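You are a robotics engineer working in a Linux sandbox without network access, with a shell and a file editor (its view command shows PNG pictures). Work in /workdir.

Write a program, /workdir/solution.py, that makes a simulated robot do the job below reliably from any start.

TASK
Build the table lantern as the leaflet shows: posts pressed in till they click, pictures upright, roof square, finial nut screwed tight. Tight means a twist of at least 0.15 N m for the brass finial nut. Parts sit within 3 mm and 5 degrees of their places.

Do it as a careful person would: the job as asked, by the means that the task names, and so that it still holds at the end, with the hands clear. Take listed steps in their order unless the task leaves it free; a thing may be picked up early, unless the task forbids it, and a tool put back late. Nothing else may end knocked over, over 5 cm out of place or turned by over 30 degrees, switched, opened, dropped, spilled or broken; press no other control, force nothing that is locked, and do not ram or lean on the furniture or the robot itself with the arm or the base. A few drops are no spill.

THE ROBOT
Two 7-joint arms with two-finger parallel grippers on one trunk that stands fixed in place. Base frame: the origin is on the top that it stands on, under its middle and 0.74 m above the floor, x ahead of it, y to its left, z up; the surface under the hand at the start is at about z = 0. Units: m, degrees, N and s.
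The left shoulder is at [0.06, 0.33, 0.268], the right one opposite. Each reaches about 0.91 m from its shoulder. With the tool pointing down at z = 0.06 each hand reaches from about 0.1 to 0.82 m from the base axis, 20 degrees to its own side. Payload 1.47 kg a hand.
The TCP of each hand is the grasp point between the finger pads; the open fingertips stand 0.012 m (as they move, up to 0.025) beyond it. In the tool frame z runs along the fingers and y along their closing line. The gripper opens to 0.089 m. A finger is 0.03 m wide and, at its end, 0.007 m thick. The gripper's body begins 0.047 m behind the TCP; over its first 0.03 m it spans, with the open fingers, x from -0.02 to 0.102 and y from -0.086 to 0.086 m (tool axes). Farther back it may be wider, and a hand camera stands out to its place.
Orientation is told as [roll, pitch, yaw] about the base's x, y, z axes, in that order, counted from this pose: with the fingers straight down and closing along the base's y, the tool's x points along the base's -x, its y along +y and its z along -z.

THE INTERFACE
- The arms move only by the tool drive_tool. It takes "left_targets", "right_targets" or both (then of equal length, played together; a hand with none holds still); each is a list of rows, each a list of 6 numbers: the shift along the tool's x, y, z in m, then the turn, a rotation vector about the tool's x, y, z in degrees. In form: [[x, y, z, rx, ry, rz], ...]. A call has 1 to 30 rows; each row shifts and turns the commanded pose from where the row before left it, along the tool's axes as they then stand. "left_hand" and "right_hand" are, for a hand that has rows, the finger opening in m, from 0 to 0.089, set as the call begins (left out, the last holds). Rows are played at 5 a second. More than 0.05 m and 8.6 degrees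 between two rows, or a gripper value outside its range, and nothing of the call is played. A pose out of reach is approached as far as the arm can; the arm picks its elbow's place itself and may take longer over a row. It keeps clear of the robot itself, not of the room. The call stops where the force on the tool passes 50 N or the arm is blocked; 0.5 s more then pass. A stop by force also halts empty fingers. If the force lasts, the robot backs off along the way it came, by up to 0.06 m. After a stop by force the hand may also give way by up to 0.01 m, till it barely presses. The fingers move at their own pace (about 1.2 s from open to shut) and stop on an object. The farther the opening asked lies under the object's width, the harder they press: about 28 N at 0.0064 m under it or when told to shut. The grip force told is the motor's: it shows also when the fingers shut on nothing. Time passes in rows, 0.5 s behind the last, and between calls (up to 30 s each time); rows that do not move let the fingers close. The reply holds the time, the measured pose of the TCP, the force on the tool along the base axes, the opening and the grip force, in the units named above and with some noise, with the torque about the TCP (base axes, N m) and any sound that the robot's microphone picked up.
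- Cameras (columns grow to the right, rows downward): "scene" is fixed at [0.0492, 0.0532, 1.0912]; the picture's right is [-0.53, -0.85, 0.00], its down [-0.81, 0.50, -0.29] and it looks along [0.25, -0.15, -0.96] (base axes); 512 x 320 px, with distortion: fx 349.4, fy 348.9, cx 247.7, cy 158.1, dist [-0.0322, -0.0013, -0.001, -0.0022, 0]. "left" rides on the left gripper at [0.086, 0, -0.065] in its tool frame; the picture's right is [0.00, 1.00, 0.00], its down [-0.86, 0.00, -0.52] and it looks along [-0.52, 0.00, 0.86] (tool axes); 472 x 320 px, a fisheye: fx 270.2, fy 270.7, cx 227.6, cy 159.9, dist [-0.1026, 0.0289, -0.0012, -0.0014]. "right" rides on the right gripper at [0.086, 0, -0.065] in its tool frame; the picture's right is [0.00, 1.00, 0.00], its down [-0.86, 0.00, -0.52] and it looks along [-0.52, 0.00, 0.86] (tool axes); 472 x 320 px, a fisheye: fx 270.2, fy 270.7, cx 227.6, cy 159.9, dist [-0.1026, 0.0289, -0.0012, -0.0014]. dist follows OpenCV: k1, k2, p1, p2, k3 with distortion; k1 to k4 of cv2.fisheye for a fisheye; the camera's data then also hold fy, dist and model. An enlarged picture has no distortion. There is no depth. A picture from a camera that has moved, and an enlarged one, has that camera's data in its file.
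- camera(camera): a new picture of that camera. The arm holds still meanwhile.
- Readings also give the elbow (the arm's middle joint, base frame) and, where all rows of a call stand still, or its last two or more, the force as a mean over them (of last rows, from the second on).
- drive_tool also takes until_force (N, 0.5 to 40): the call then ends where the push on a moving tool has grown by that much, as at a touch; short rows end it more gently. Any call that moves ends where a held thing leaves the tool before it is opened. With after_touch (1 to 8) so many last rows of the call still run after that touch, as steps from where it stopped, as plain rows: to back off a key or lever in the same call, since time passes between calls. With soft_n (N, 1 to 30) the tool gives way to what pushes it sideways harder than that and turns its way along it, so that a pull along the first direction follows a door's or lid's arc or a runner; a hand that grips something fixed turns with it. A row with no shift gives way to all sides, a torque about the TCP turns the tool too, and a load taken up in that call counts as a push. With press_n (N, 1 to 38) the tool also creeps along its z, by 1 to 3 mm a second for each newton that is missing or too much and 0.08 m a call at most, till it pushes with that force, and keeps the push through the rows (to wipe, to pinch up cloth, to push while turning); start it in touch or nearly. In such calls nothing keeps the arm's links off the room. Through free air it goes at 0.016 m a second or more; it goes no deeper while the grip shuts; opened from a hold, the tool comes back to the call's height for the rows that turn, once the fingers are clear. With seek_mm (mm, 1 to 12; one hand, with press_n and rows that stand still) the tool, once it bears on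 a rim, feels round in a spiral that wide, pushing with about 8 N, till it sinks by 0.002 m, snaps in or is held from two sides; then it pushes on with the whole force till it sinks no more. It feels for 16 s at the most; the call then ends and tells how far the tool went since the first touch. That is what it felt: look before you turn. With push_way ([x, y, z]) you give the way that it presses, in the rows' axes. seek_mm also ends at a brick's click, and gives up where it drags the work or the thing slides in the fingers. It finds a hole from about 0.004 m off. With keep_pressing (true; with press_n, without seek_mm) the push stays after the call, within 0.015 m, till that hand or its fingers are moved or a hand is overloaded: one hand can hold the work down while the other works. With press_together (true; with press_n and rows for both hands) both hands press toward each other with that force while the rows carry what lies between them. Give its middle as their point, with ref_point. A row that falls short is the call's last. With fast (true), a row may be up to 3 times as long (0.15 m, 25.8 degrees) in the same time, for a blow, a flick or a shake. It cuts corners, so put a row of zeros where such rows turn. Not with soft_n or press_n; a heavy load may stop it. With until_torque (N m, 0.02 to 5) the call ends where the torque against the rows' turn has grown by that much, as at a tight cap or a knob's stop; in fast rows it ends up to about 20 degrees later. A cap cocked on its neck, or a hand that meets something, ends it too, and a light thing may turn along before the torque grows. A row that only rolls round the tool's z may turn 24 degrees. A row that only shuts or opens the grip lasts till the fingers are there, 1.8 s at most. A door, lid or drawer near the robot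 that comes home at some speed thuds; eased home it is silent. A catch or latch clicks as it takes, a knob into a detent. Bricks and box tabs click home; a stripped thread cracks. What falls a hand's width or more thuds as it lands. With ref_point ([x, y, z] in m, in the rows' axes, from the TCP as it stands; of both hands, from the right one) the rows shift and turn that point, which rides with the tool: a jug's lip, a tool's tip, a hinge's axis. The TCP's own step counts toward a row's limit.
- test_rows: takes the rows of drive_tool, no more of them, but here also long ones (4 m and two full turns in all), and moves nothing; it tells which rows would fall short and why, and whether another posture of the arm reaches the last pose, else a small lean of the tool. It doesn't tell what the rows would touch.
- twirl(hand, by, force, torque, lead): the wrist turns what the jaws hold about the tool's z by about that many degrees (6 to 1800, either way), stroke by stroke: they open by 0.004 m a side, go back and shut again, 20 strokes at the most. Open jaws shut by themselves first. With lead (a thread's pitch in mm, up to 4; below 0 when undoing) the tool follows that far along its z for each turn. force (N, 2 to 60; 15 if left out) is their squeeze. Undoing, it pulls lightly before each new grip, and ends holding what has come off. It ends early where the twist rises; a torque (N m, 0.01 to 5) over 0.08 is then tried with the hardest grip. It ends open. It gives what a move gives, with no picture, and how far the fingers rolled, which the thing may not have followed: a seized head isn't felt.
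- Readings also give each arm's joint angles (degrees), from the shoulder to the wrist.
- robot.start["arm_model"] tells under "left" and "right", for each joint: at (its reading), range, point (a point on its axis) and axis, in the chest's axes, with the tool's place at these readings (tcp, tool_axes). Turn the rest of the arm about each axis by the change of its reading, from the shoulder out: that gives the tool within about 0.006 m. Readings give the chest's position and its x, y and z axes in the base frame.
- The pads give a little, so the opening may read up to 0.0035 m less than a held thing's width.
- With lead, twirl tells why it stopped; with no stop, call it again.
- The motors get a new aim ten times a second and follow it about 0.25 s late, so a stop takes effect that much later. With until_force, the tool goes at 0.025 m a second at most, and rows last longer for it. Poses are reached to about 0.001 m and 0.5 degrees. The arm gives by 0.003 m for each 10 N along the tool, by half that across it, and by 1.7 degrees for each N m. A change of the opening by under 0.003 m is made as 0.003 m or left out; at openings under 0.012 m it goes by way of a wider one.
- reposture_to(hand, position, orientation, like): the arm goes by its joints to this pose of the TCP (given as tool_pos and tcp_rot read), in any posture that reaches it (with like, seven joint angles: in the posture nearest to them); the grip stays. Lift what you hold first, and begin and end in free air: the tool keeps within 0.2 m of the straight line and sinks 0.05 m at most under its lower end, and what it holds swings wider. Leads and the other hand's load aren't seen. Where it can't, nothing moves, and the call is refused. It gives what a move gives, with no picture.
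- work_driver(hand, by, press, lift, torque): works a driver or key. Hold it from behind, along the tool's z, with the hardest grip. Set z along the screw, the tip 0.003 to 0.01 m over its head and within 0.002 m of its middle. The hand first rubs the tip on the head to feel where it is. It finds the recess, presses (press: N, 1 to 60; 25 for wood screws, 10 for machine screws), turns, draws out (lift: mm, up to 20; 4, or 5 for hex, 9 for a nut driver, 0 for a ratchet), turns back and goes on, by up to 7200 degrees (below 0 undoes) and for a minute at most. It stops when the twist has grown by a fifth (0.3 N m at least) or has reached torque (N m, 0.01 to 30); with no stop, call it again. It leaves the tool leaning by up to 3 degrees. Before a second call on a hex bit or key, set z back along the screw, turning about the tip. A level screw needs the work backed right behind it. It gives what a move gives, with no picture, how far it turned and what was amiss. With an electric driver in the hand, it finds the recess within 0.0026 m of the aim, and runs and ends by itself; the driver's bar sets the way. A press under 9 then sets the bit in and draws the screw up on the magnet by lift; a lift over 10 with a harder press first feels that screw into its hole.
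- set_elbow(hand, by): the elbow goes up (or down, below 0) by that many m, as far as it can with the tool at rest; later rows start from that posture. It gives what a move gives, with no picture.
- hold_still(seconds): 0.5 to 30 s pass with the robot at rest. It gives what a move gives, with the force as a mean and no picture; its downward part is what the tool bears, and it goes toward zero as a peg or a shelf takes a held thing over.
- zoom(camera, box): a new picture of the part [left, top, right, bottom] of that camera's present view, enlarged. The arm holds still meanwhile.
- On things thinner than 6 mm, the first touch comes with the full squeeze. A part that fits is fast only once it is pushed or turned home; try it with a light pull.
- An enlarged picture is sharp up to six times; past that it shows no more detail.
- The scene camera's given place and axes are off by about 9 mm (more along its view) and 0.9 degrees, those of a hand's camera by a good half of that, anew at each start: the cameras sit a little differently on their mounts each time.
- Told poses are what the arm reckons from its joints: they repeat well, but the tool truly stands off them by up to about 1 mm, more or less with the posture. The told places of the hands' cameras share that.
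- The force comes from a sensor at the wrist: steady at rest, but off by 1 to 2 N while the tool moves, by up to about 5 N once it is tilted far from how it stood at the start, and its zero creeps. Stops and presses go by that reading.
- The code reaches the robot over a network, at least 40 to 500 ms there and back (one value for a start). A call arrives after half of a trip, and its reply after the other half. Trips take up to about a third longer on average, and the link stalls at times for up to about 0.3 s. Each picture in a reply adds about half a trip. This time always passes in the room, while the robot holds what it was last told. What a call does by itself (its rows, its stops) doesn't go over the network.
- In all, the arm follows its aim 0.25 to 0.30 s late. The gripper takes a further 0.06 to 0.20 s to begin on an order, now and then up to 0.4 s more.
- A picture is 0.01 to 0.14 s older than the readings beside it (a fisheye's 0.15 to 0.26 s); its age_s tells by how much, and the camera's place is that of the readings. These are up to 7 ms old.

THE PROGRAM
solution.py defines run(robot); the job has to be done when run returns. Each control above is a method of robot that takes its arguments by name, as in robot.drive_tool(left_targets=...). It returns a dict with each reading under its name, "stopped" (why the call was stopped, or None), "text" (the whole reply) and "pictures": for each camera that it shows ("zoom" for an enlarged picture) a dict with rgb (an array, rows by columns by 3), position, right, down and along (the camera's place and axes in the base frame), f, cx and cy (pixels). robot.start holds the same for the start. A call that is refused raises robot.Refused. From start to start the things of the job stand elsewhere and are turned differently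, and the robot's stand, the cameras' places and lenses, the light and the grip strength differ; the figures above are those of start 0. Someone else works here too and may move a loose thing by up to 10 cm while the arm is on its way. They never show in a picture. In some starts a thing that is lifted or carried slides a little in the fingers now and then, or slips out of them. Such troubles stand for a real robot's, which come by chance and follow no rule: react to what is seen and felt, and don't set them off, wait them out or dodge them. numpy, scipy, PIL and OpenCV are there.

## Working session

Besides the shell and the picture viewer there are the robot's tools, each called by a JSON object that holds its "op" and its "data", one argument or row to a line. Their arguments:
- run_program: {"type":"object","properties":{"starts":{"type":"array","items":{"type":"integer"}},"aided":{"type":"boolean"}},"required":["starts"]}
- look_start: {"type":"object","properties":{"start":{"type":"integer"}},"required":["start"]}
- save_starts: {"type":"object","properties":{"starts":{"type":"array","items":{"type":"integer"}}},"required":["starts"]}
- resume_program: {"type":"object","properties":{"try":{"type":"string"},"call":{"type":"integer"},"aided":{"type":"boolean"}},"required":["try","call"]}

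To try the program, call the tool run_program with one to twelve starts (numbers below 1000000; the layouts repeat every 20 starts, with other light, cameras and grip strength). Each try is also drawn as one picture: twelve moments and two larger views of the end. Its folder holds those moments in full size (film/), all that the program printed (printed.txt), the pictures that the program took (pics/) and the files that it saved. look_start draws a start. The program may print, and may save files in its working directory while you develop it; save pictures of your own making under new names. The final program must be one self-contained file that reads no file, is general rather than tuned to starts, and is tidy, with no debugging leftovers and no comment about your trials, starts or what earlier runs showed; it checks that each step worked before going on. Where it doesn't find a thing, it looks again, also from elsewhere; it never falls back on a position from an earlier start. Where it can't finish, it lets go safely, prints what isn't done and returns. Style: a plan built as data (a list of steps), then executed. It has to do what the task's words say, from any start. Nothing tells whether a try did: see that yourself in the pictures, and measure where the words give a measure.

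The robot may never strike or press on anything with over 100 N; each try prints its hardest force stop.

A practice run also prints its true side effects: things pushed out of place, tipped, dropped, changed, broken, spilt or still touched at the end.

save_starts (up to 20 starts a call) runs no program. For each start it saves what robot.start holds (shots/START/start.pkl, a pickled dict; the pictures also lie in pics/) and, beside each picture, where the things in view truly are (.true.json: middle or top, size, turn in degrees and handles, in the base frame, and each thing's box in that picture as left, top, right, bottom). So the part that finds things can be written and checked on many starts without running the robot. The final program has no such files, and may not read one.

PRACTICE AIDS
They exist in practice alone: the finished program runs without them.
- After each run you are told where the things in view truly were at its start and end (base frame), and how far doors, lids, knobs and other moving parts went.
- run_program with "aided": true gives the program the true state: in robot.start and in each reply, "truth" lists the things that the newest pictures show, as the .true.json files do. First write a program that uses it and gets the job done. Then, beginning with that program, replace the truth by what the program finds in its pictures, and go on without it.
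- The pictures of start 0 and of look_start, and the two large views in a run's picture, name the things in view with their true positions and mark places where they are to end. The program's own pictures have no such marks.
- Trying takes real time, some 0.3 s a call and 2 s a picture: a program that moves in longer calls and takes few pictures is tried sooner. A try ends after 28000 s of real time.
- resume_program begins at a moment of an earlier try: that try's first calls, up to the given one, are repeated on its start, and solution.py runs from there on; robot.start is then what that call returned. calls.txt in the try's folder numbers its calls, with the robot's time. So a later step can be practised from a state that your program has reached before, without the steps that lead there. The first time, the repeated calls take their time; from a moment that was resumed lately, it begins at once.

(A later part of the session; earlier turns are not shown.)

```bash
cd /workdir; python3 dev/build.py final; cat dev/src/a_geom.py dev/src/b_vision.py
```

```text
built 1510 lines
"""Builds the table lantern of the leaflet: socket, candle, posts, panels, top frame, roof, nut.

Parts are found in the hand cameras by colour and measured by fitting their edges. Each camera is
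first calibrated on the lantern's base. Lengths are in metres, angles in radians unless named.
"""
import contextlib
import functools
import itertools
from collections import Counter, namedtuple

import cv2
import numpy as np
from scipy.spatial import ConvexHull
from scipy.spatial.transform import Rotation

DEG = np.pi / 180
QUARTER = np.pi / 2
MM = 0.001


class Trouble(Exception):
    """A step went wrong in a way that a fresh attempt may mend."""


class Lost(Trouble):
    """A thing is not where it was thought to be."""


class Stuck(Trouble):
    """An arm did not get where it was sent."""


# ---------------------------------------------------------------- poses (4 x 4 matrices)

def pose_of(position=(0, 0, 0), turn=(0, 0, 0)):
    pose = np.eye(4)
    pose[:3, :3] = Rotation.from_rotvec(np.array(turn, float)).as_matrix()
    pose[:3, 3] = position
    return pose


def flat(x=0.0, y=0.0, z=0.0, yaw=0.0):
    return pose_of((x, y, z), (0, 0, yaw))


def inverse(pose):
    return np.linalg.inv(pose)


def carry(pose, points):
    return np.asarray(points, float) @ pose[:3, :3].T + pose[:3, 3]


def shifted(pose, shift):
    return pose_of(shift) @ pose


def raised(pose, height):
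    return shifted(pose, (0, 0, height))


def turn_of(pose):
    return Rotation.from_matrix(pose[:3, :3]).as_rotvec()


def yaw_of(pose):
    return np.arctan2(pose[1, 0] - pose[0, 1], pose[0, 0] + pose[1, 1])


def lean_of(pose):
    return np.arccos(np.clip(pose[2, 2], -1, 1))


def upright(pose):
    return flat(*pose[:3, 3], yaw_of(pose))


def wrap(angle, period=2 * np.pi):
    return (angle + period / 2) % period - period / 2


def apart(a, b):
    """Distance between two poses, seen from above."""
    return np.hypot(*(a[:2, 3] - b[:2, 3]))


DOWN = np.diag([-1.0, 1, -1, 1])        # the tool with its fingers down, closing along y
CORNERS = [(1, 1), (-1, 1), (-1, -1), (1, -1)]


# ---------------------------------------------------------------- shapes of the parts

Item = namedtuple("Item", "shape pose")


def line(a, b, count, trim=0.1):
    """Samples of a straight edge: rows of point and direction."""
    a, b = np.array(a, float), np.array(b, float)
    steps = np.linspace(trim, 1 - trim, count)[:, None]
    return np.hstack([a + (b - a) * steps, np.tile((b - a) / np.linalg.norm(b - a), (count, 1))])


def outline(half_x, half_y, z, count, at=(0, 0), trim=0.1):
    ends = [(at[0] + i * half_x, at[1] + j * half_y, z) for i, j in CORNERS]
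    return np.vstack([line(ends[k - 1], ends[k], count, trim) for k in range(4)])


def ring(radius, z, count, at=(0, 0)):
    a = np.arange(count) * 2 * np.pi / count
    return np.column_stack([at[0] + radius * np.cos(a), at[1] + radius * np.sin(a), np.full(count, z),
                            -np.sin(a), np.cos(a), np.zeros(count)])


def block(half_x, half_y, low, high, at=(0, 0)):
    return np.array([(at[0] + i * half_x, at[1] + j * half_y, z) for i, j in CORNERS for z in (low, high)])


def drum(*levels, at=(0, 0)):
    """Corner points of a round body, from pairs of radius and height."""
    return np.vstack([ring(radius, z, 20, at)[:, :3] for radius, z in levels])


def skin_of(solid, spacing=6 * MM):
    """Points spread over the surface of a convex solid."""
    points = []
    for corners in solid[ConvexHull(solid).simplices]:
        count = int(np.ceil(np.linalg.norm(corners - np.roll(corners, 1, axis=0), axis=1).max() / spacing))
        shares = np.array([(i, j, count - i - j) for i in range(count + 1) for j in range(count + 1 - i)])
        points.append(shares @ corners / count)
    points = np.vstack(points)
    return points[np.unique((points / spacing * 2).round(), axis=0, return_index=True)[1]]


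def wall_outline(wall, eye):
    """Edge samples where a smooth round wall turns away from the eye: along its bands and round its bends."""
    radii, heights = wall.T
    level = radii[:-1] + np.diff(radii) * (eye[2] - heights[:-1]) / np.diff(heights)
    distance, bearing = np.hypot(*eye[:2]), np.arctan2(eye[1], eye[0])
    for k, ((r0, z0), (r1, z1)) in enumerate(zip(wall, wall[1:])):
        if distance > abs(level[k]) + 0.15 * abs(eye[2] - z1):
            for a in bearing + np.arccos(level[k] / distance) * np.array([-1, 1]):
                x, y = np.cos(a), np.sin(a)
                yield line((r0 * x, r0 * y, z0), (r1 * x, r1 * y, z1), 8 if z1 - z0 > 0.012 else 4)
        if k:
            bend = ring(r0, z0, int(r0 / 0.00035))
            toward = bend[:, :2] @ eye[:2] / r0
            yield bend[(toward > level[k - 1]) != (toward > level[k])]


def spots(xs, ys, zs):
    return np.array(list(itertools.product(xs, ys, zs)), float)


class Shape:
    """A rigid thing, given in mm: its sharp edges, its convex solids and its round walls.

    A wall is a list of pairs of radius and height. `probes` tell the thing by colour: each is a colour,
    points, and a weight that is negative where the colour should be absent.
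    """

    def __init__(self, edges, solids, walls=(), probes=()):
        self.probes = [(colour, points[:, :3] * MM, weight) for colour, points, weight in probes]
        self.colour = probes[0][0] if probes else None
        self.edges = np.vstack(edges) * [MM, MM, MM, 1, 1, 1] if edges else np.zeros((0, 6))
        self.walls = [np.array(wall) * MM for wall in walls]
        self.solids = [solid * MM for solid in solids]
        self.faces = [np.unique(ConvexHull(solid).equations.round(7), axis=0) for solid in self.solids]
        self.points = np.vstack(self.solids)
        self.top = self.points[:, 2].max()
        self.radius = np.hypot(*self.points[:, :2].T).max()

    def skin(self):
        return np.vstack([skin_of(solid) for solid in self.solids])

    def samples(self, eye):
        """The edges, with the outlines of the round walls as they show from the eye."""
        return np.vstack([self.edges, *(row for wall in self.walls for row in wall_outline(wall, eye))])

    def hides(self, points, eye):
        """Which of the points lie behind this shape, seen from the eye; all in its own frame."""
        hidden = np.zeros(len(points), bool)
        for faces in self.faces:
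            start = points @ faces[:, :3].T + faces[:, 3] + 0.25 * MM
            slope = (eye - points) @ faces[:, :3].T
            cross = -start / np.where(np.abs(slope) < 1e-12, 1e-12, slope)
            enters = np.where(slope < 0, cross, 0).max(axis=1)
            leaves = np.where(slope >= 0, cross, 1).min(axis=1)
            hidden |= np.maximum(enters, 0) < np.minimum(leaves, 1)
        return hidden


class Group:
    """Several shapes fixed to one another, used like one.

    Only edges within the `levels` count, and only the colours of the `marks`, if any are given.
    """

    def __init__(self, items, levels=(-1, 1), marks=()):
        self.items, self.levels = list(items), levels
        marks = marks or self.items
        self.probes = [(colour, carry(pose, points), weight / len(marks))
                       for shape, pose in marks for colour, points, weight in shape.probes]
        self.points = np.vstack([carry(pose, shape.points) for shape, pose in self.items])
        self.top = self.points[:, 2].max()
        self.radius = np.hypot(*self.points[:, :2].T).max()

    @property
    def skin(self):
        return np.vstack([carry(pose, shape.skin) for shape, pose in self.items])

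    def samples(self, eye):
        rows = [(shape.samples(carry(inverse(pose), eye)), pose) for shape, pose in self.items]
        edges = np.vstack([np.hstack([carry(pose, e[:, :3]), e[:, 3:] @ pose[:3, :3].T]) for e, pose in rows])
        return edges[(edges[:, 2] >= self.levels[0]) & (edges[:, 2] <= self.levels[1])]

    def hides(self, points, eye):
        return np.any([shape.hides(carry(inverse(pose), points), carry(inverse(pose), eye))
                       for shape, pose in self.items], axis=0)


def post_edges():
    edges = [ring(2.2, 167, 10), ring(4, 163, 12), outline(6, 6, 0, 4)]
    for i, j in CORNERS:
        edges.append(outline(3.2, 3.2, 153.7, 3, at=(5.8 * i, 5.8 * j), trim=0.25))
        edges.append(line((8.8 * i, 8.8 * j, 14), (8.8 * i, 8.8 * j, 154), 14, 0.03))
        edges.append(line((6 * i, 6 * j, 0), (6 * i, 6 * j, 14), 3))
        edges.append(line((3 * i, 9 * j, 14), (9 * i, 9 * j, 14), 2, 0.3))
        edges.append(line((9 * i, 3 * j, 14), (9 * i, 9 * j, 14), 2, 0.3))
    return edges


HOLES = [(50 * i, 50 * j) for i, j in CORNERS]
BASE = Shape([outline(68, 68, 30, 16, trim=0.05), ring(24, 30, 32)]
             + [outline(6.3, 6.3, 30, 4, hole, 0.25) for hole in HOLES],
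             [block(68, 68, 12, 30), block(75, 75, 0, 12)],
             probes=[("red", np.vstack([outline(61, 61, 30, 5), ring(35, 30, 12)]), 1),
                     ("red", outline(84, 84, 30, 5), -0.6), ("red", ring(12, 20, 6), -0.4)])
SOCKET = Shape([ring(23, 34, 40), ring(20, 34, 40), ring(23, 1.5, 40)],
               [drum((23, 1.5), (23, 34), (22, 0))], walls=[[(23, 2), (23, 34)]],
               probes=[("brass", np.vstack([ring(18, 30, 10), ring(8, 20, 3)]), 1), ("brass", ring(36, 20, 10), -1)])
CANDLE = Shape([ring(17.2, 61, 40), ring(18.5, 1.5, 40)],
               [drum((17.5, 0), (18.5, 1.5), (18.5, 58), (17.2, 61)), drum((2, 61), (4, 68), (0.5, 80))],
               walls=[[(18.5, 2), (18.5, 58)], [(2.5, 62), (4, 68), (0.8, 79)]],
               probes=[("white", np.vstack([ring(12, 60, 8), ring(8, 30, 4)]), 1), ("white", ring(34, 40, 10), -1)])
POST = Shape(post_edges(),
             [block(6, 6, 0, 14), block(5, 5, 14, 154), drum((4, 154), (4, 163), (2.2, 167))]
             + [block(3.2, 3.2, 14, 154, (5.8 * i, 5.8 * j)) for i, j in CORNERS], walls=[[(4, 154), (4, 163)]],
             probes=[("brown", spots([0], [0], range(40, 150, 16)), 1), ("brown", ring(24, 136, 8), -0.5),
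                     ("brown", ring(24, 56, 8), -0.5)])
PANEL = Shape([line((-44.5, 1.8 * j, z), (44.5, 1.8 * j, z), 16, 0.03) for j in (-1, 1) for z in (0, 139)]
              + [line((44.5 * i, -1.8, z), (44.5 * i, 1.8, z), 12, 0.3) for i in (-1, 1) for z in (0, 139)]
              + [line((44.5 * i, 1.8 * j, 0), (44.5 * i, 1.8 * j, 139), 14, 0.03) for i, j in CORNERS],
              [block(44.5, 1.8, 0, 139)],
              probes=[("red", spots([-36, -12, 12, 36], [-3, 3], [136]), 1), ("red", spots([-42, 42], [0], [88, 112]), 0.5),
                      ("red", spots([-24, 0, 24], [-22, 22], [136]), -1), ("red", spots([-58, 58], [0], [112, 136]), -0.4)])
FRAME = Shape([outline(64, 64, 16, 16, trim=0.05), outline(64, 64, 0, 8), ring(2.7, 72, 12)]
              + [outline(14, 36, 16, 8, (26 * i, 0)) for i in (-1, 1)]
              + [ring(4.8, 16, 12, hole) for hole in HOLES],
              [block(12, 64, 0, 16, (x, 0)) for x in (-52, 0, 52)]
              + [block(64, 14, 0, 16, (0, y)) for y in (-50, 50)] + [drum((3, 16), (3, 72))], walls=[[(3, 16), (3, 71)]],
              probes=[("red", outline(56, 56, 16, 5), 1), ("red", outline(76, 76, 16, 5), -0.6),
                      ("red", spots([-26, 26], [-20, 0, 20], [8]), -0.4)])
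ROOF = Shape([outline(75, 75, 4, 20, trim=0.03), ring(4, 44, 16), ring(15, 44, 16)],
             [np.vstack([block(75, 75, 0, 4), block(18, 18, 27, 28)]), drum((15, 28), (15, 44))],
             probes=[("black", np.vstack([outline(68, 68, 8, 5), ring(40, 20, 8)]), 1), ("black", outline(86, 86, 0, 5), -1)])
NUT = Shape([ring(12.8, 0, 36), ring(3, 0, 12)],
            [drum((12.8, 0), (12.8, 17), (9, 24), (2, 30))], walls=[[(12.8, 0), (12.8, 17), (9, 24), (2, 30)]],
            probes=[("brass", ring(6, 14, 6), 1), ("brass", ring(22, 14, 10), -1)])
POST_HOLDER = Shape([outline(100, 30, 22, 16)], [block(100, 30, 0, 22)],
                    probes=[("brown", spots([-125, 125], [0], [56, 136]), -1)])
PANEL_HOLDER = Shape([outline(50, 95, 30, 16)], [block(50, 95, 0, 30)],
                     probes=[("red", spots([-30, 0, 30], [-124, -116, 116, 124], [144]), -2)])
LEAFLET = Shape([line((-97, -210, 0), (-97, 210, 0), 30)],
                [np.vstack([block(97, 210, 0, 2), block(2, 210, 263, 265, (55, 0))])],
                probes=[("white", spots([-97 + 0.57 * z], range(-200, 201, 50), [z]), 1 / 3) for z in (10, 60, 120)]
                + [("white", spots([-112], range(-200, 201, 50), [0]), -0.5), ("white", spots([-80, -60], [-225, 225], [40]), -0.5)])
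ROUND = (SOCKET, CANDLE, NUT)

# What is to be found on the table besides the base. Things that stand together form one lot.
LOTS = {
    "leaflet": [Item(LEAFLET, flat())],
    "panels": [Item(PANEL_HOLDER, flat())] + [Item(PANEL, flat(0, y, 0.006)) for y in (-0.072, -0.024, 0.024, 0.072)],
    "posts": [Item(POST_HOLDER, flat())] + [Item(POST, flat(x, 0, 0.008)) for x in (-0.075, -0.025, 0.025, 0.075)],
    "frame": [Item(FRAME, flat())],
    "roof": [Item(ROOF, flat())],
    "candle": [Item(CANDLE, flat())],
    "socket": [Item(SOCKET, flat())],
    "nut": [Item(NUT, flat())],
}


def fingertip(opening):
    """How far the fingertips stand beyond the TCP."""
    return 0.0255 - 0.0135 * ((opening - 0.012) / 0.077) ** 2


def finger_shape(opening):
    """The fingers in the tool's frame, a little swollen, for telling what they hide."""
    gap, tip = opening / 2 / MM, fingertip(opening) / MM
    solids = []
    for side in (-1, 1):
        solids.append(block(17, 5, tip - 44, tip + 2, (0, side * (gap + 4))))
        solids.append(block(14, 9, tip - 50, tip - 2, (0, side * (gap + 9))))
        solids.append(block(19, 45, -60, tip - 38, (0, side * (gap + 41))))
    return Shape([], solids + [block(37, 60, -120, -44)])


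def gripper_boxes(opening):
    """Boxes round the gripper and all the space behind it: from x, to x, half width, and z of the front."""
    half, tip = opening / 2, fingertip(opening)
    return [(-0.016, 0.016, half + 0.009, tip), (-0.016, 0.016, half + 0.019, tip - 0.025),
            (-0.02, 0.02, half + 0.036, tip - 0.048), (-0.037, 0.037, min(half + 0.05, 0.087), -0.04),
            (0, 0.108, 0.03, -0.047), (-0.057, 0.05, 0.055, -0.08)]


def gripper_corners(opening):
    return np.vstack([spots([back, front], [-side, side], [end]) for back, front, side, end in gripper_boxes(opening)])


# ---------------------------------------------------------------- pictures and edge fitting

Fit = namedtuple("Fit", "pose score count")
X, Y, Z, ROLL, PITCH, YAW = range(6)    # the freedoms of a pose


class View:
    """A picture with its camera, whose `told` pose is corrected by `mount`."""

    def __init__(self, picture, told, mount, in_front=()):
        self.told = told
        self.focal = np.array([picture["f"], picture.get("fy", picture["f"])])
        self.centre = np.array([picture["cx"], picture["cy"]])
        self.fisheye = picture["dist"] if picture.get("model") == "fisheye" else None
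        self.rgb = np.asarray(picture["rgb"])
        self.size = np.array(self.rgb.shape[1::-1])
        self.tone = 16 * np.sqrt(self.rgb.astype(np.float32) + 8)
        self.smooth = cv2.GaussianBlur(self.tone, (0, 0), 1.0)
        self.in_front, self.maps = list(in_front), {}
        self.set_mount(mount)

    def set_mount(self, mount):
        self.pose = self.told @ pose_of(mount[:3], mount[3:])
        self.eye = self.pose[:3, 3]

    def project(self, points):
        local = (points - self.eye) @ self.pose[:3, :3]
        if self.fisheye is None:
            scale = 1 / np.maximum(local[..., 2], 1e-6)
        else:
            radius = np.hypot(local[..., 0], local[..., 1]) + 1e-12
            angle = np.minimum(np.arctan2(radius, local[..., 2]), 1.4)
            scale = angle * np.polyval([*self.fisheye[::-1], 1], angle ** 2) / radius
        return local[..., :2] * scale[..., None] * self.focal + self.centre

    def pixel_size(self, point):
        return np.linalg.norm(point - self.eye) / self.focal[0]

    def shows(self, points, items=()):
        """Which of the points are in the picture and behind none of the items."""
        pixels = self.project(points)
        seen = np.all((pixels > 4) & (pixels < self.size - 5), axis=1)
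        for shape, pose in [*items, *self.in_front]:
            back = inverse(pose)
            seen[seen] = ~shape.hides(carry(back, points[seen]), carry(back, self.eye))
        return seen

    def visible_edges(self, item, others):
        """The item's edge samples that show, in its own frame."""
        edges = item.shape.samples(carry(inverse(item.pose), self.eye))
        return edges[self.shows(carry(item.pose, edges[:, :3]), [item, *others])]

    def project_edges(self, edges, pose):
        """Pixels of the edge samples, and the edges' normals in the picture."""
        pixels = self.project(carry(pose, edges[:, :3]))
        along = self.project(carry(pose, edges[:, :3] + 0.1 * MM * edges[:, 3:])) - pixels
        along /= np.linalg.norm(along, axis=1, keepdims=True) + 1e-12
        return pixels, along[:, ::-1] * [-1, 1]

    def edge_offsets(self, pixels, normals, spread):
        """How far along each normal the likeliest edge lies, and how strong it is."""
        steps = np.arange(-2 * spread - 2, 2 * spread + 2.1, 0.5)
        across = pixels[:, None] + normals[:, None] * steps[None, :, None]
        profile = sum(sample(self.smooth, across + k * (normals[:, ::-1] * [1, -1])[:, None]) for k in (-2, 0, 2))
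        slope = np.linalg.norm(profile[:, 2:] - profile[:, :-2], axis=2) / 3
        before, here, after, steps = slope[:, :-2], slope[:, 1:-1], slope[:, 2:], steps[2:-2]
        merit = ((here >= before) & (here > after)) * here ** 0.7 * np.exp(-0.5 * (steps / spread) ** 2)
        best = np.arange(len(pixels)), merit.argmax(axis=1)
        bend = np.minimum(before[best] - 2 * here[best] + after[best], -1e-6)
        offset = steps[best[1]] + np.clip(0.25 * (before[best] - after[best]) / bend, -0.5, 0.5)
        return offset, here[best] * (merit[best] > 0)

    def edge_maps(self, blur):
        """Edge strength across each of eight directions."""
        if blur in self.maps:
            return self.maps[blur]
        image = cv2.GaussianBlur(self.tone, (0, 0), max(1.0, blur / 2))
        dx, dy = (cv2.Sobel(image, cv2.CV_32F, *order) / 8 for order in ((1, 0), (0, 1)))
        maps = []
        for a in np.arange(8) * np.pi / 8:
            across = np.linalg.norm(dx * np.cos(a) + dy * np.sin(a), axis=2)
            along = np.linalg.norm(dy * np.cos(a) - dx * np.sin(a), axis=2)
            strength = np.maximum(across - 0.5 * along, 0)
            maps.append(cv2.GaussianBlur(255 * strength / (strength + 5), (0, 0), blur / 2))
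        return self.maps.setdefault(blur, np.round(maps).astype(np.uint8))


def sample(image, pixels):
    pixels = pixels.astype(np.float32)
    return cv2.remap(image, pixels[..., 0], pixels[..., 1], cv2.INTER_LINEAR, borderMode=cv2.BORDER_REPLICATE)


def nudged(pose, change, frame):
    """The pose shifted along and turned about the axes of a frame."""
    return frame @ pose_of(change[:3], change[3:]) @ inverse(frame) @ pose


def grid_search(views, item, spans, others, frame, budget=3000, finest=0.5 * MM):
    """The pose, within the span of each freedom, at which the item's edges meet most edges.

    Returns it with the mean strength of these edges and the step of the grid.
    """
    offset = inverse(frame) @ item.pose
    levers = [1, 1, 1, *(np.linalg.norm(np.cross(axis, carry(offset, item.shape.points)), axis=1).max() for axis in np.eye(3))]
    travel = np.array([spans[k] * levers[k] for k in spans])
    pixel = min(view.pixel_size(frame[:3, 3]) for view in views)
    step = max(finest, pixel, (np.prod(2 * travel) / budget) ** (1 / len(spans)))
    axes = [np.linspace(-spans[k], spans[k], 2 * int(np.ceil(t / step)) + 1) for k, t in zip(spans, travel)]
    changes = np.zeros((np.prod([len(axis) for axis in axes]), 6))
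    changes[:, list(spans)] = list(itertools.product(*axes))
    turns, shifts = frame[:3, :3] @ Rotation.from_rotvec(changes[:, 3:]).as_matrix(), carry(frame, changes[:, :3])
    total, count = np.zeros(len(changes)), 1
    for view in views:
        edges = view.visible_edges(item, others)
        if len(edges) == 0:
            continue
        normals = view.project_edges(edges, item.pose)[1]
        way = np.round(np.arctan2(normals[:, 1], normals[:, 0]) * 8 / np.pi).astype(int) % 8
        maps = view.edge_maps(max(1, round(0.7 * step / view.pixel_size(frame[:3, 3]))))
        points, count = carry(offset, edges[:, :3]), count + len(edges)
        for first in range(0, len(changes), 50):
            some = slice(first, first + 50)
            pixels = view.project(points @ turns[some].transpose(0, 2, 1) + shifts[some, None])
            pixels = np.clip(pixels + 0.5, 0, view.size - 1).astype(int)
            total[some] += maps[way, pixels[..., 1], pixels[..., 0]].sum(axis=1)
    return nudged(item.pose, changes[total.argmax()], frame), total.max() / count, step


def edge_weights(offsets, strengths, spread):
    return np.clip(strengths / 8 - 0.2, 0, 1) / (1 + (2 * offsets / spread) ** 2) ** 2


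def fit(views, item, spans, others=(), frame=None):
    """Fits an item to the pictures. `spans` tells, for each freedom that it has, how far it may be off.

    The freedoms are those of `frame`, or else the item's own. The score is the share of its visible edges
    that the pictures bear out.
    """
    frame, free = item.pose if frame is None else frame, list(spans)
    pose, _, step = grid_search(views, item, spans, others, frame)
    if step > 1.2 * max(MM, views[0].pixel_size(frame[:3, 3])):
        pose, _, step = grid_search(views, Item(item.shape, pose), {k: spans[k] / 2.5 for k in free}, others, frame)
    prior = np.diag([1 / spans[k] ** 2 for k in free])
    moved = np.zeros(len(free))
    for turn, slack in enumerate(np.geomspace(step, 0.3 * MM, 7)):
        if turn % 3 == 0:
            shown = [(view, view.visible_edges(Item(item.shape, pose), others)) for view in views]
            shown = [(view, edges) for view, edges in shown if len(edges)]
        normal, pull, borne = prior.copy(), -prior @ moved, []
        for view, edges in shown:
            spread = max(1.5, slack / view.pixel_size(frame[:3, 3]))
            pixels, normals = view.project_edges(edges, pose)
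            offsets, strengths = view.edge_offsets(pixels, normals, spread)
            slopes = np.column_stack([
                ((view.project(carry(nudged(pose, np.eye(6)[k] * 1e-5, frame), edges[:, :3])) - pixels)
                 * normals).sum(axis=1) / 1e-5 for k in free])
            weighted = slopes.T * edge_weights(offsets, strengths, spread)
            normal, pull = normal + weighted @ slopes, pull + weighted @ offsets
            borne += list((np.abs(offsets) < spread) & (strengths > 2.5))
        change = np.zeros(6)
        change[free] = np.linalg.solve(normal, pull)
        moved += change[free]
        pose = nudged(pose, change, frame)
    return Fit(pose, float(np.mean(borne)) if borne else 0.0, len(borne))


def calibrate(views, sightings):
    """The camera's mount and the base's pose that agree best with all the views of the base.

    `sightings` holds the base's pose as fitted to each view alone. The arm is allowed a small error of
    its own in each view. Returns the mount, the pose and the share of the edges that were borne out.
    """
    yaw = yaw_of(sightings[0])
    start = np.array([0, 0, 0, 0, 0, 0, *sightings[0][:2, 3], yaw, *np.zeros(3 * len(views))])
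    prior = np.diag(1 / np.array([4 * MM] * 3 + [0.4 * DEG] * 3 + [1] * 3 + [0.1 * MM] * 3 * len(views)) ** 2)
    x = start.copy()

    def pose_in(k, x):
        views[k].set_mount(x[:6])
        return shifted(flat(x[6], x[7], 0, x[8]), x[9 + 3 * k:12 + 3 * k])

    for turn in range(5):
        normal, pull, borne = prior.copy(), prior @ (start - x), []
        for k, view in enumerate(views):
            seen = pose_in(k, x) if turn else sightings[k] @ flat(yaw=round((yaw - yaw_of(sightings[k])) / QUARTER) * QUARTER)
            edges = view.visible_edges(Item(BASE, seen), ())
            pixels, normals = view.project_edges(edges, seen)
            offsets, strengths = view.edge_offsets(pixels, normals, 2.0)
            targets = pixels + normals * offsets[:, None]

            def misses(x):
                points = carry(pose_in(k, x), edges[:, :3])
                return ((targets - view.project(points)) * normals).sum(axis=1)

            slopes = np.column_stack([(misses(x - 1e-6 * unit) - misses(x)) / 1e-6 for unit in np.eye(len(x))])
            weighted = slopes.T * edge_weights(offsets, strengths, 2.0)
            normal, pull = normal + weighted @ slopes, pull + weighted @ misses(x)
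            borne += list((np.abs(offsets) < 1.5) & (strengths > 2.5))
        x += np.linalg.solve(normal, pull)
    return x[:6], flat(x[6], x[7], 0, x[8]), float(np.mean(borne))
```

```bash
cd /workdir; cat dev/src/c_find.py dev/src/d_hand.py
```

```text
# ---------------------------------------------------------------- finding things on the table

CELL = 4 * MM
GRID = np.stack(np.meshgrid(np.arange(-0.04, 0.84, CELL), np.arange(-0.8, 0.6, CELL), indexing="ij"), axis=2)
COLOURS = ("red", "brown", "brass", "white", "black")


def ramp(value, low, high):
    return np.clip((value - low) / (high - low), 0, 1)


def colour_maps(view, masked):
    """How much each pixel has of each colour, judged against the table's; the last map tells if it counts."""
    logs = np.log(view.rgb.astype(np.float32) + 6)
    shades = np.dstack([logs[..., 0] - logs[..., 1], logs[..., 1] - logs[..., 2], logs.mean(axis=2)])
    table = spots(np.arange(0.1, 0.55, 0.02), np.arange(-0.66, 0.45, 0.02), [0])
    shades -= np.median(sample(shades, view.project(table[view.shows(table)])[None])[0], axis=0)
    warm, yellow, light = shades.transpose(2, 0, 1)
    glare = ramp(view.rgb[..., 1].astype(np.float32), 225, 245) * ramp(view.rgb[..., 0].astype(np.float32), 245, 252)
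    counts = np.ones_like(light)
    for shape, pose in [*view.in_front, *masked]:
        for solid in shape.solids:
            pixels = view.project(carry(pose, skin_of(solid, 0.02)))
            cv2.fillConvexPoly(counts, cv2.convexHull(pixels.astype(np.int32)), 0)
    maps = [ramp(warm - 0.5 * yellow, 0.06, 0.16),
            ramp(-light, 0.4, 0.8) * ramp(warm, 0.06, 0.16),
            np.maximum(ramp(yellow, 0.25, 0.55) * ramp(yellow - warm, 0.15, 0.45), glare),
            ramp(-yellow, 0.04, 0.1) * ramp(-warm, 0.02, 0.06) * ramp(light, -0.6, -0.3),
            ramp(-light, 0.4, 0.8) * ramp(warm, 0.25, 0.15) * ramp(yellow, 0.4, 0.2), 1]
    return np.array([cv2.GaussianBlur(counts * colour, (0, 0), 0.8) for colour in maps], np.float32)


class Survey:
    """Wide pictures of the table, laid over one another level by level, but for the `masked` items."""

    def __init__(self, views, masked=()):
        self.views, self.maps, self.layers = views, [colour_maps(view, masked) for view in views], {}

    def layer(self, z):
        """The share of the pictures that show each colour at each cell, at about the given height."""
        level = round(z / 0.008)
        if level not in self.layers:
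            points = np.dstack([GRID, np.full(GRID.shape[:2], level * 0.008)])
            total = 0
            for view, maps in zip(self.views, self.maps):
                pixels = view.project(points).astype(np.float32)
                total = total + np.array([cv2.remap(image, pixels, None, cv2.INTER_LINEAR) for image in maps])
            self.layers[level] = dict(zip(COLOURS, total[:-1] / np.maximum(total[-1], 1.3)))
        return self.layers[level]

    def colour_score(self, shape, pose):
        """How well the colours at that pose agree with the shape's."""
        score = 0
        for colour, points, weight in shape.probes:
            for point in carry(pose, points):
                cell = np.clip((point[:2] - GRID[0, 0]) / CELL, 0, np.array(GRID.shape[:2]) - 1).round().astype(int)
                score += self.layer(point[2])[colour][tuple(cell)] * weight / len(points)
        return score

    def candidates(self, shape, yaws, taken):
        """Poses at which the shape's colours show, the best first, clear of the `taken` items."""
        rows, columns = GRID.shape[:2]
        best, turn = np.zeros((2, rows, columns), np.float32)
        for yaw in yaws:
            score = np.zeros_like(best)
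            for colour, points, weight in shape.probes:
                for x, y, z in carry(flat(yaw=yaw), points):
                    i, j = round(x / CELL), round(y / CELL)
                    part = self.layer(z)[colour][max(i, 0):rows + min(i, 0), max(j, 0):columns + min(j, 0)]
                    score[max(-i, 0):rows - max(i, 0), max(-j, 0):columns - max(j, 0)] += part * (weight / len(points))
            turn[score > best] = yaw
            best = np.maximum(best, score)
        for other, pose in taken:
            cells = (carry(pose, other.points)[:, 1::-1] - GRID[0, 0, ::-1]) / CELL
            border = cv2.convexHull(cells.round().astype(np.int32))
            cv2.polylines(cv2.fillConvexPoly(best, border, 0), [border], True, 0, round(0.024 / CELL))
        while best.max() > 0:
            cell = np.unravel_index(best.argmax(), best.shape)
            yield flat(*GRID[cell], 0, turn[cell])
            best[np.linalg.norm(GRID - GRID[cell], axis=2) < 0.03] = 0

    def find(self, lot, taken):
        """Where the items of a lot show best, after a merit that is about 1.5 for a clear find."""
        group = Group([Item(shape, inverse(lot[0].pose) @ pose) for shape, pose in lot])
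        spans, yaws = {X: 8 * MM, Y: 8 * MM}, [0.0]
        if lot[0].shape not in ROUND:
            spans[YAW] = 0.014 / group.radius
            yaws = np.arange(0, 2 * np.pi, 1.5 * CELL / group.radius)
        finds = []
        for pose in [*itertools.islice(self.candidates(group, yaws, taken), 3), lot[0].pose]:
            pose = fit(self.views, Item(group, pose), spans, taken).pose
            items, merits = [Item(shape, pose @ offset) for shape, offset in group.items], []
            for k, (shape, pose) in enumerate(items):
                play = {Y: 2 * MM, ROLL: 2.5 * DEG} if shape is PANEL else {X: 2 * MM, Y: 2 * MM}
                found = fit(self.views, items[k], play, taken + items[:k] + items[k + 1:])
                items[k] = Item(shape, found.pose)
                merits.append(self.colour_score(shape, found.pose) + found.score)
            finds.append((min(merits[1:] or merits), merits[0], items))
        merit, _, items = max(finds, key=lambda find: find[0] + find[1])
        return merit, items

    def strays(self, kind, near):
        """Where the colours tell of a part that has fallen near a place, the likeliest first."""
        shape, found = kind.shape, []
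        for tilt in {0, 90} & set(kind.tilts):
            group = Group([Item(shape, resting(shape, pose_of(turn=(0, tilt * DEG, 0))))])
            yaws = [0.0] if shape in ROUND and not tilt else np.arange(0, 2 * np.pi, 2 * CELL / group.radius)
            for pose in itertools.islice(self.candidates(group, yaws, []), 4):
                found.append((self.colour_score(group, pose) / (1 + (apart(pose, near) / 0.3) ** 2), pose))
        places = []
        for _, pose in sorted(found, key=lambda entry: -entry[0]):
            places += [pose] * all(apart(pose, place) > 0.03 for place in places)
        return places


def resting(shape, turn):
    """The pose of a turned shape that rests on the table, with its middle over the origin."""
    pose = turn @ flat(z=-shape.top / 2)
    return raised(pose, -carry(pose, shape.points)[:, 2].min())


def locate(views, kind, place, others):
    """Fits a part that rests at about the given place, tilted any way, and is none of the others."""
    shape, fits = kind.shape, [Fit(place, 0, 0)]
    slack, size = 0.004 + 0.1 * shape.radius, max(shape.radius, shape.top / 2)
    others = [other for other in others if apart(other.pose, place) < other.shape.radius + 0.15]
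    wide = {X: 0.012 + 0.15 * shape.top, Y: 0.012 + 0.15 * shape.top, Z: 0.016}
    narrow = {X: 3 * MM, Y: 3 * MM, Z: 3 * MM, ROLL: slack / size, PITCH: slack / size}
    narrow.update({} if shape in ROUND else {YAW: 0.6 * slack / shape.radius})
    for tilt in np.array(kind.tilts) * DEG:
        ways = np.arange(0, 2 * np.pi, slack / size / max(np.sin(tilt), 1e-3))
        spins = [0] if shape in ROUND or tilt == QUARTER else np.arange(0, kind.period, slack / shape.radius)
        guesses = []
        for way, spin in itertools.product(ways, spins):
            pose = raised(place @ resting(shape, flat(yaw=way) @ pose_of(turn=(0, tilt, 0)) @ flat(yaw=spin)), 0.013)
            guesses.append(grid_search(views, Item(shape, pose), wide, others, place, finest=slack / 2))
        for pose, _, _ in sorted(guesses, key=lambda guess: -guess[1])[:4]:
            found = fit(views, Item(shape, pose), narrow, others, pose @ flat(z=shape.top / 2))
            known = any(other.shape is shape and apart(other.pose, found.pose) < 0.012 for other in others)
            fits += [found] * (found.count > 60 and not known)
        best = max(fits, key=lambda found: (found.score - 0.35) * found.count)
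        if best.score > 0.8 and shape not in ROUND:
            break
    return best


# ---------------------------------------------------------------- a hand

STILL = [0.0] * 6
OPEN = 0.089


class Hand:
    """One arm with its gripper and its camera."""

    def __init__(self, robot, name):
        self.robot, self.name = robot, name
        self.side = 1 if name == "left" else -1
        self.shoulder = np.array([0.06, 0.33 * self.side])
        self.mount, self.calibrated = np.zeros(6), False
        self.clicked = False            # whether a click was heard since the fingers last moved
        self.read(robot.start)
        self.aim, self.readings = self.pose, 1
        picture = robot.start["pictures"][name]
        axes = Rotation.from_matrix(np.column_stack([picture["right"], picture["down"], picture["along"]]))
        self.lens = View(picture, pose_of(picture["position"], axes.as_rotvec()), self.mount)
        self.camera = inverse(self.pose) @ self.lens.told
        self.load = None                # what it holds, as an Item in the tool's frame
        self.origin = None              # where that lay

    def read(self, reply):
        turn = Rotation.from_euler("xyz", reply[self.name + "_tcp_rot"], degrees=True).as_rotvec()
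        self.pose = pose_of(reply[self.name + "_tool_pos"], turn) @ DOWN
        self.opening = reply[self.name + "_opening"]
        self.joints = np.array(reply[self.name + "_joint angles"]) * DEG
        self.force = np.array(reply[self.name + "_force"])
        self.stopped = reply["stopped"] or ""
        self.touched = "as much as was asked" in self.stopped
        self.clicked |= "snap" in reply["text"] or "click" in reply["text"]

    def held(self):
        return Item(self.load.shape, self.pose @ self.load.pose)

    def holds(self, width):
        return max(width - 3.5 * MM, 1.5 * MM) < self.opening < width + 2.5 * MM

    def gap(self, target):
        """How far the held part is above the target."""
        return self.held().pose[2, 3] - target[2, 3]

    def polar(self, tool):
        """A tool pose as radius, bearing and height from the shoulder, the wrist's twist, and the lean."""
        x, y = tool[:2, 3] - self.shoulder
        bearing, yaw = np.arctan2(y, x), yaw_of(tool @ DOWN)
        twist = self.side * (yaw - bearing) % (2 * np.pi)
        return np.array([np.hypot(x, y), bearing, tool[2, 3], twist, *turn_of(flat(yaw=-yaw) @ tool @ DOWN)])

    def from_polar(self, polar):
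        radius, bearing, z, twist = polar[:4]
        x, y = self.shoulder + radius * np.array([np.cos(bearing), np.sin(bearing)])
        return flat(x, y, z, bearing + self.side * twist) @ pose_of(turn=polar[4:]) @ DOWN

    def out_to(self, tool, radius):
        """The tool pose, moved out from the shoulder to at least that radius."""
        polar = self.polar(tool)
        return self.from_polar([max(polar[0], radius), *polar[1:]])

    def arc(self, start, goal, step=0.04):
        """Poses from start to goal that swing round the shoulder and keep the wrist within its range."""
        a, b = self.polar(start), self.polar(goal)
        if abs(wrap(a[3])) < 45 * DEG and np.allclose(start[:3, :3], self.aim[:3, :3]):
            a[3] = wrap(a[3]) + 2 * np.pi * (self.joints[6] > 0)
        d = b - a
        length = np.linalg.norm([d[0], d[1] * max(a[0], b[0]), d[2]])
        turning = np.hypot(d[1] + self.side * d[3], np.linalg.norm(d[4:]))
        count = int(np.ceil(max(length / step, turning / (7.5 * DEG), 1)))
        return [self.from_polar(a + d * k / count) for k in range(1, count + 1)]

    @staticmethod
    def straight(start, goal, step=0.02):
        shift, turn = goal[:3, 3] - start[:3, 3], turn_of(inverse(start) @ goal)
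        count = int(np.ceil(max(np.linalg.norm(shift) / step, np.linalg.norm(turn) / (5 * DEG), 1)))
        return [shifted(start, shift * k / count) @ pose_of(turn=turn * k / count) for k in range(1, count + 1)]

    def rows_along(self, path):
        steps = [inverse(a) @ b for a, b in zip([self.aim] + path, path)]
        return [[*map(float, step[:3, 3]), *map(float, turn_of(step) / DEG)] for step in steps]

    def follow(self, path, opening=None, **options):
        """Drives the tool through the poses. Tells whether it got to the last one.

        The rows count from the commanded pose, which is not told: `aim` keeps track of it.
        """
        if opening is not None:
            options[self.name + "_hand"] = float(np.clip(opening, 0, OPEN))
        for first in range(0, len(path), 30):
            start, part = self.aim, path[first:first + 30]
            self.read(self.robot.drive_tool(**{self.name + "_targets": self.rows_along(part)}, **options))
            if self.touched:
                way = part[-1][:3, 3] - start[:3, 3]
                self.aim = shifted(start, way * (way @ (self.pose - start)[:3, 3]) / (way @ way))
                return False
            miss = inverse(part[-1]) @ self.pose
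            if self.stopped or np.linalg.norm(miss[:3, 3]) > 6 * MM or np.linalg.norm(turn_of(miss)) > 2 * DEG:
                self.aim, self.readings = self.pose, 1
                return False
            self.aim, self.readings = part[-1], self.readings + 1
            if np.linalg.norm(self.force) < 3:
                share = 1 / min(self.readings, 6)
                self.aim = self.aim @ pose_of(miss[:3, 3] * share * 1.3, turn_of(miss) * share)
        return True

    def move(self, goal, step=0.02, rest=0, **options):
        return self.follow(self.straight(self.aim, goal, step) + [goal] * rest, **options)

    def sink(self, depth, force, step=0.004):
        """Goes straight down until the push grows by `force`, by `depth` at the most."""
        self.move(raised(self.aim, -depth), step, until_force=force)

    def hang(self, tool):
        """How far the gripper and what it holds reach below the TCP, at a tool pose."""
        points = [gripper_corners(0.012), gripper_corners(self.opening)]
        points += [carry(self.load.pose, self.load.shape.points)] if self.load else []
        return -(np.vstack(points) @ tool[2, :3]).min()

    def room(self, tool, opening, points):
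        """How far the points stay from the gripper and from the wrist's housing, at a tool pose."""
        x, y, z = carry(inverse(tool), points).T
        gaps = [np.linalg.norm(np.maximum([np.maximum(back - x, x - front), np.abs(y) - side, z - end], 0), axis=0).min()
                for back, front, side, end in gripper_boxes(opening)]
        wrist = carry(tool, (0, 0, -0.247))
        outward = np.cross(tool[:3, 2], np.cross([*(wrist[:2] - self.shoulder), 0], tool[:3, 2]))
        housing = wrist - 0.076 * outward / np.linalg.norm(outward)
        return max(0, min(*gaps, np.linalg.norm(points - housing, axis=1).min() - 0.065))

    def strain(self, tool):
        """How far a tool pose lies outside the arm's easy reach."""
        wrist = tool[:3, 3] - 0.247 * tool[:3, 2]
        span = np.hypot(np.hypot(*(wrist[:2] - self.shoulder)) - 0.076, wrist[2] - 0.268)
        return max(0, span - 0.61, 0.14 - span, 0.25 - np.hypot(*(wrist[:2] - self.shoulder * [1, -1])))

    def route(self, goal, floor):
        """Poses that lead to the goal: up, across with everything above the height `floor`, and down."""
        if apart(self.aim, goal) < 3 * MM and np.linalg.norm(turn_of(inverse(self.aim) @ goal)) < 2 * DEG:
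            return self.straight(self.aim, goal, 0.03)
        height = floor + max(self.hang(pose) for pose in [self.aim, *self.arc(self.aim, goal)])
        up, over = (raised(pose, max(0, height - pose[2, 3])) for pose in (self.aim, goal))
        rise = self.straight(self.aim, up, 0.03) if up[2, 3] > self.aim[2, 3] + 2 * MM else []
        return rise + self.arc(up, over) + self.straight(over, goal, 0.03)

    def reaches(self, *legs):
        """Whether the arm can follow the paths, one after the other."""
        path = [pose for leg in legs for pose in leg[::-1][::max(1, len(leg) // 6)][::-1]]
        return "fall short" not in self.robot.test_rows(**{self.name + "_targets": self.rows_along(path)})["text"]

    def grip(self, opening):
        self.follow([self.aim] * 2, opening)
        self.clicked = False

    def rest(self, seconds=0.5):
        self.read(self.robot.hold_still(seconds=seconds))

    def twirl(self, degrees, torque):
        """Screws on what lies between the fingers. Tells whether the twist rose to the torque."""
        self.read(self.robot.twirl(hand=self.name, by=degrees, force=15, torque=torque, lead=1.0))
        self.aim, self.readings = self.pose, 1
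        return "rose to the torque" in self.stopped

    def drift(self):
        """How far the elbow has drifted to a side, where the arm soon meets its limits."""
        return max(abs(self.joints[2]), 0.8 * abs(self.joints[0] + self.side * self.polar(self.pose)[1]))

    def raise_elbow(self):
        """Brings an elbow that has drifted aside back up, with the tool at rest."""
        if self.drift() > 25 * DEG:
            self.read(self.robot.set_elbow(hand=self.name, by=0.3))

    def unwind(self):
        """Takes the arm back to its usual posture, which swings the tool about a little."""
        _, bearing, _, twist = self.polar(self.pose)[:4] / DEG
        turn = Rotation.from_matrix((self.pose @ DOWN)[:3, :3]).as_euler("xyz", degrees=True)
        posture = [float(-self.side * bearing), -29, 0, 127, 0, 82, float(twist - 180)]
        with contextlib.suppress(self.robot.Refused):
            self.read(self.robot.reposture_to(hand=self.name, position=self.pose[:3, 3].tolist(),
                                              orientation=turn.tolist(), like=posture))
            self.aim, self.readings = self.pose, 1

    def eyeing(self, point, distance, twist, pitch=0.0, off_axis=10 * DEG):
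        """A tool pose from which the camera sees the point, `off_axis` away from the fingers."""
        bearing = np.arctan2(*(point[:2] - self.shoulder)[::-1])
        tool = flat(yaw=bearing + self.side * twist) @ pose_of(turn=(0, pitch, 0)) @ DOWN
        sight = carry(tool @ self.camera, distance * np.array([0, -np.sin(off_axis), np.cos(off_axis)]))
        return shifted(tool, point - sight)

    def view_from(self, tool):
        """The camera's model for a tool pose, good for projecting only."""
        self.lens.told = tool @ self.camera
        self.lens.set_mount(self.mount)
        return self.lens

    def look(self, points=None, margin=0.01):
        """A picture, enlarged to the given points if there are any."""
        if points is None:
            picture = self.robot.camera(camera=self.name)["pictures"][self.name]
        else:
            lens = self.view_from(self.pose)
            pixels = np.clip(lens.project(points), 0, lens.size)
            half = max(30, np.ptp(pixels, axis=0).max() / 2 + margin / lens.pixel_size(points.mean(axis=0)))
            half = np.minimum(half, lens.size / 2)
            middle = np.clip((pixels.min(axis=0) + pixels.max(axis=0)) / 2, half, lens.size - half)
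            box = [int(v) for v in (*(middle - half), *(middle + half))]
            picture = self.robot.zoom(camera=self.name, box=box)["pictures"]["zoom"]
        return View(picture, self.pose @ self.camera, self.mount, [Item(finger_shape(self.opening), self.pose)])
```

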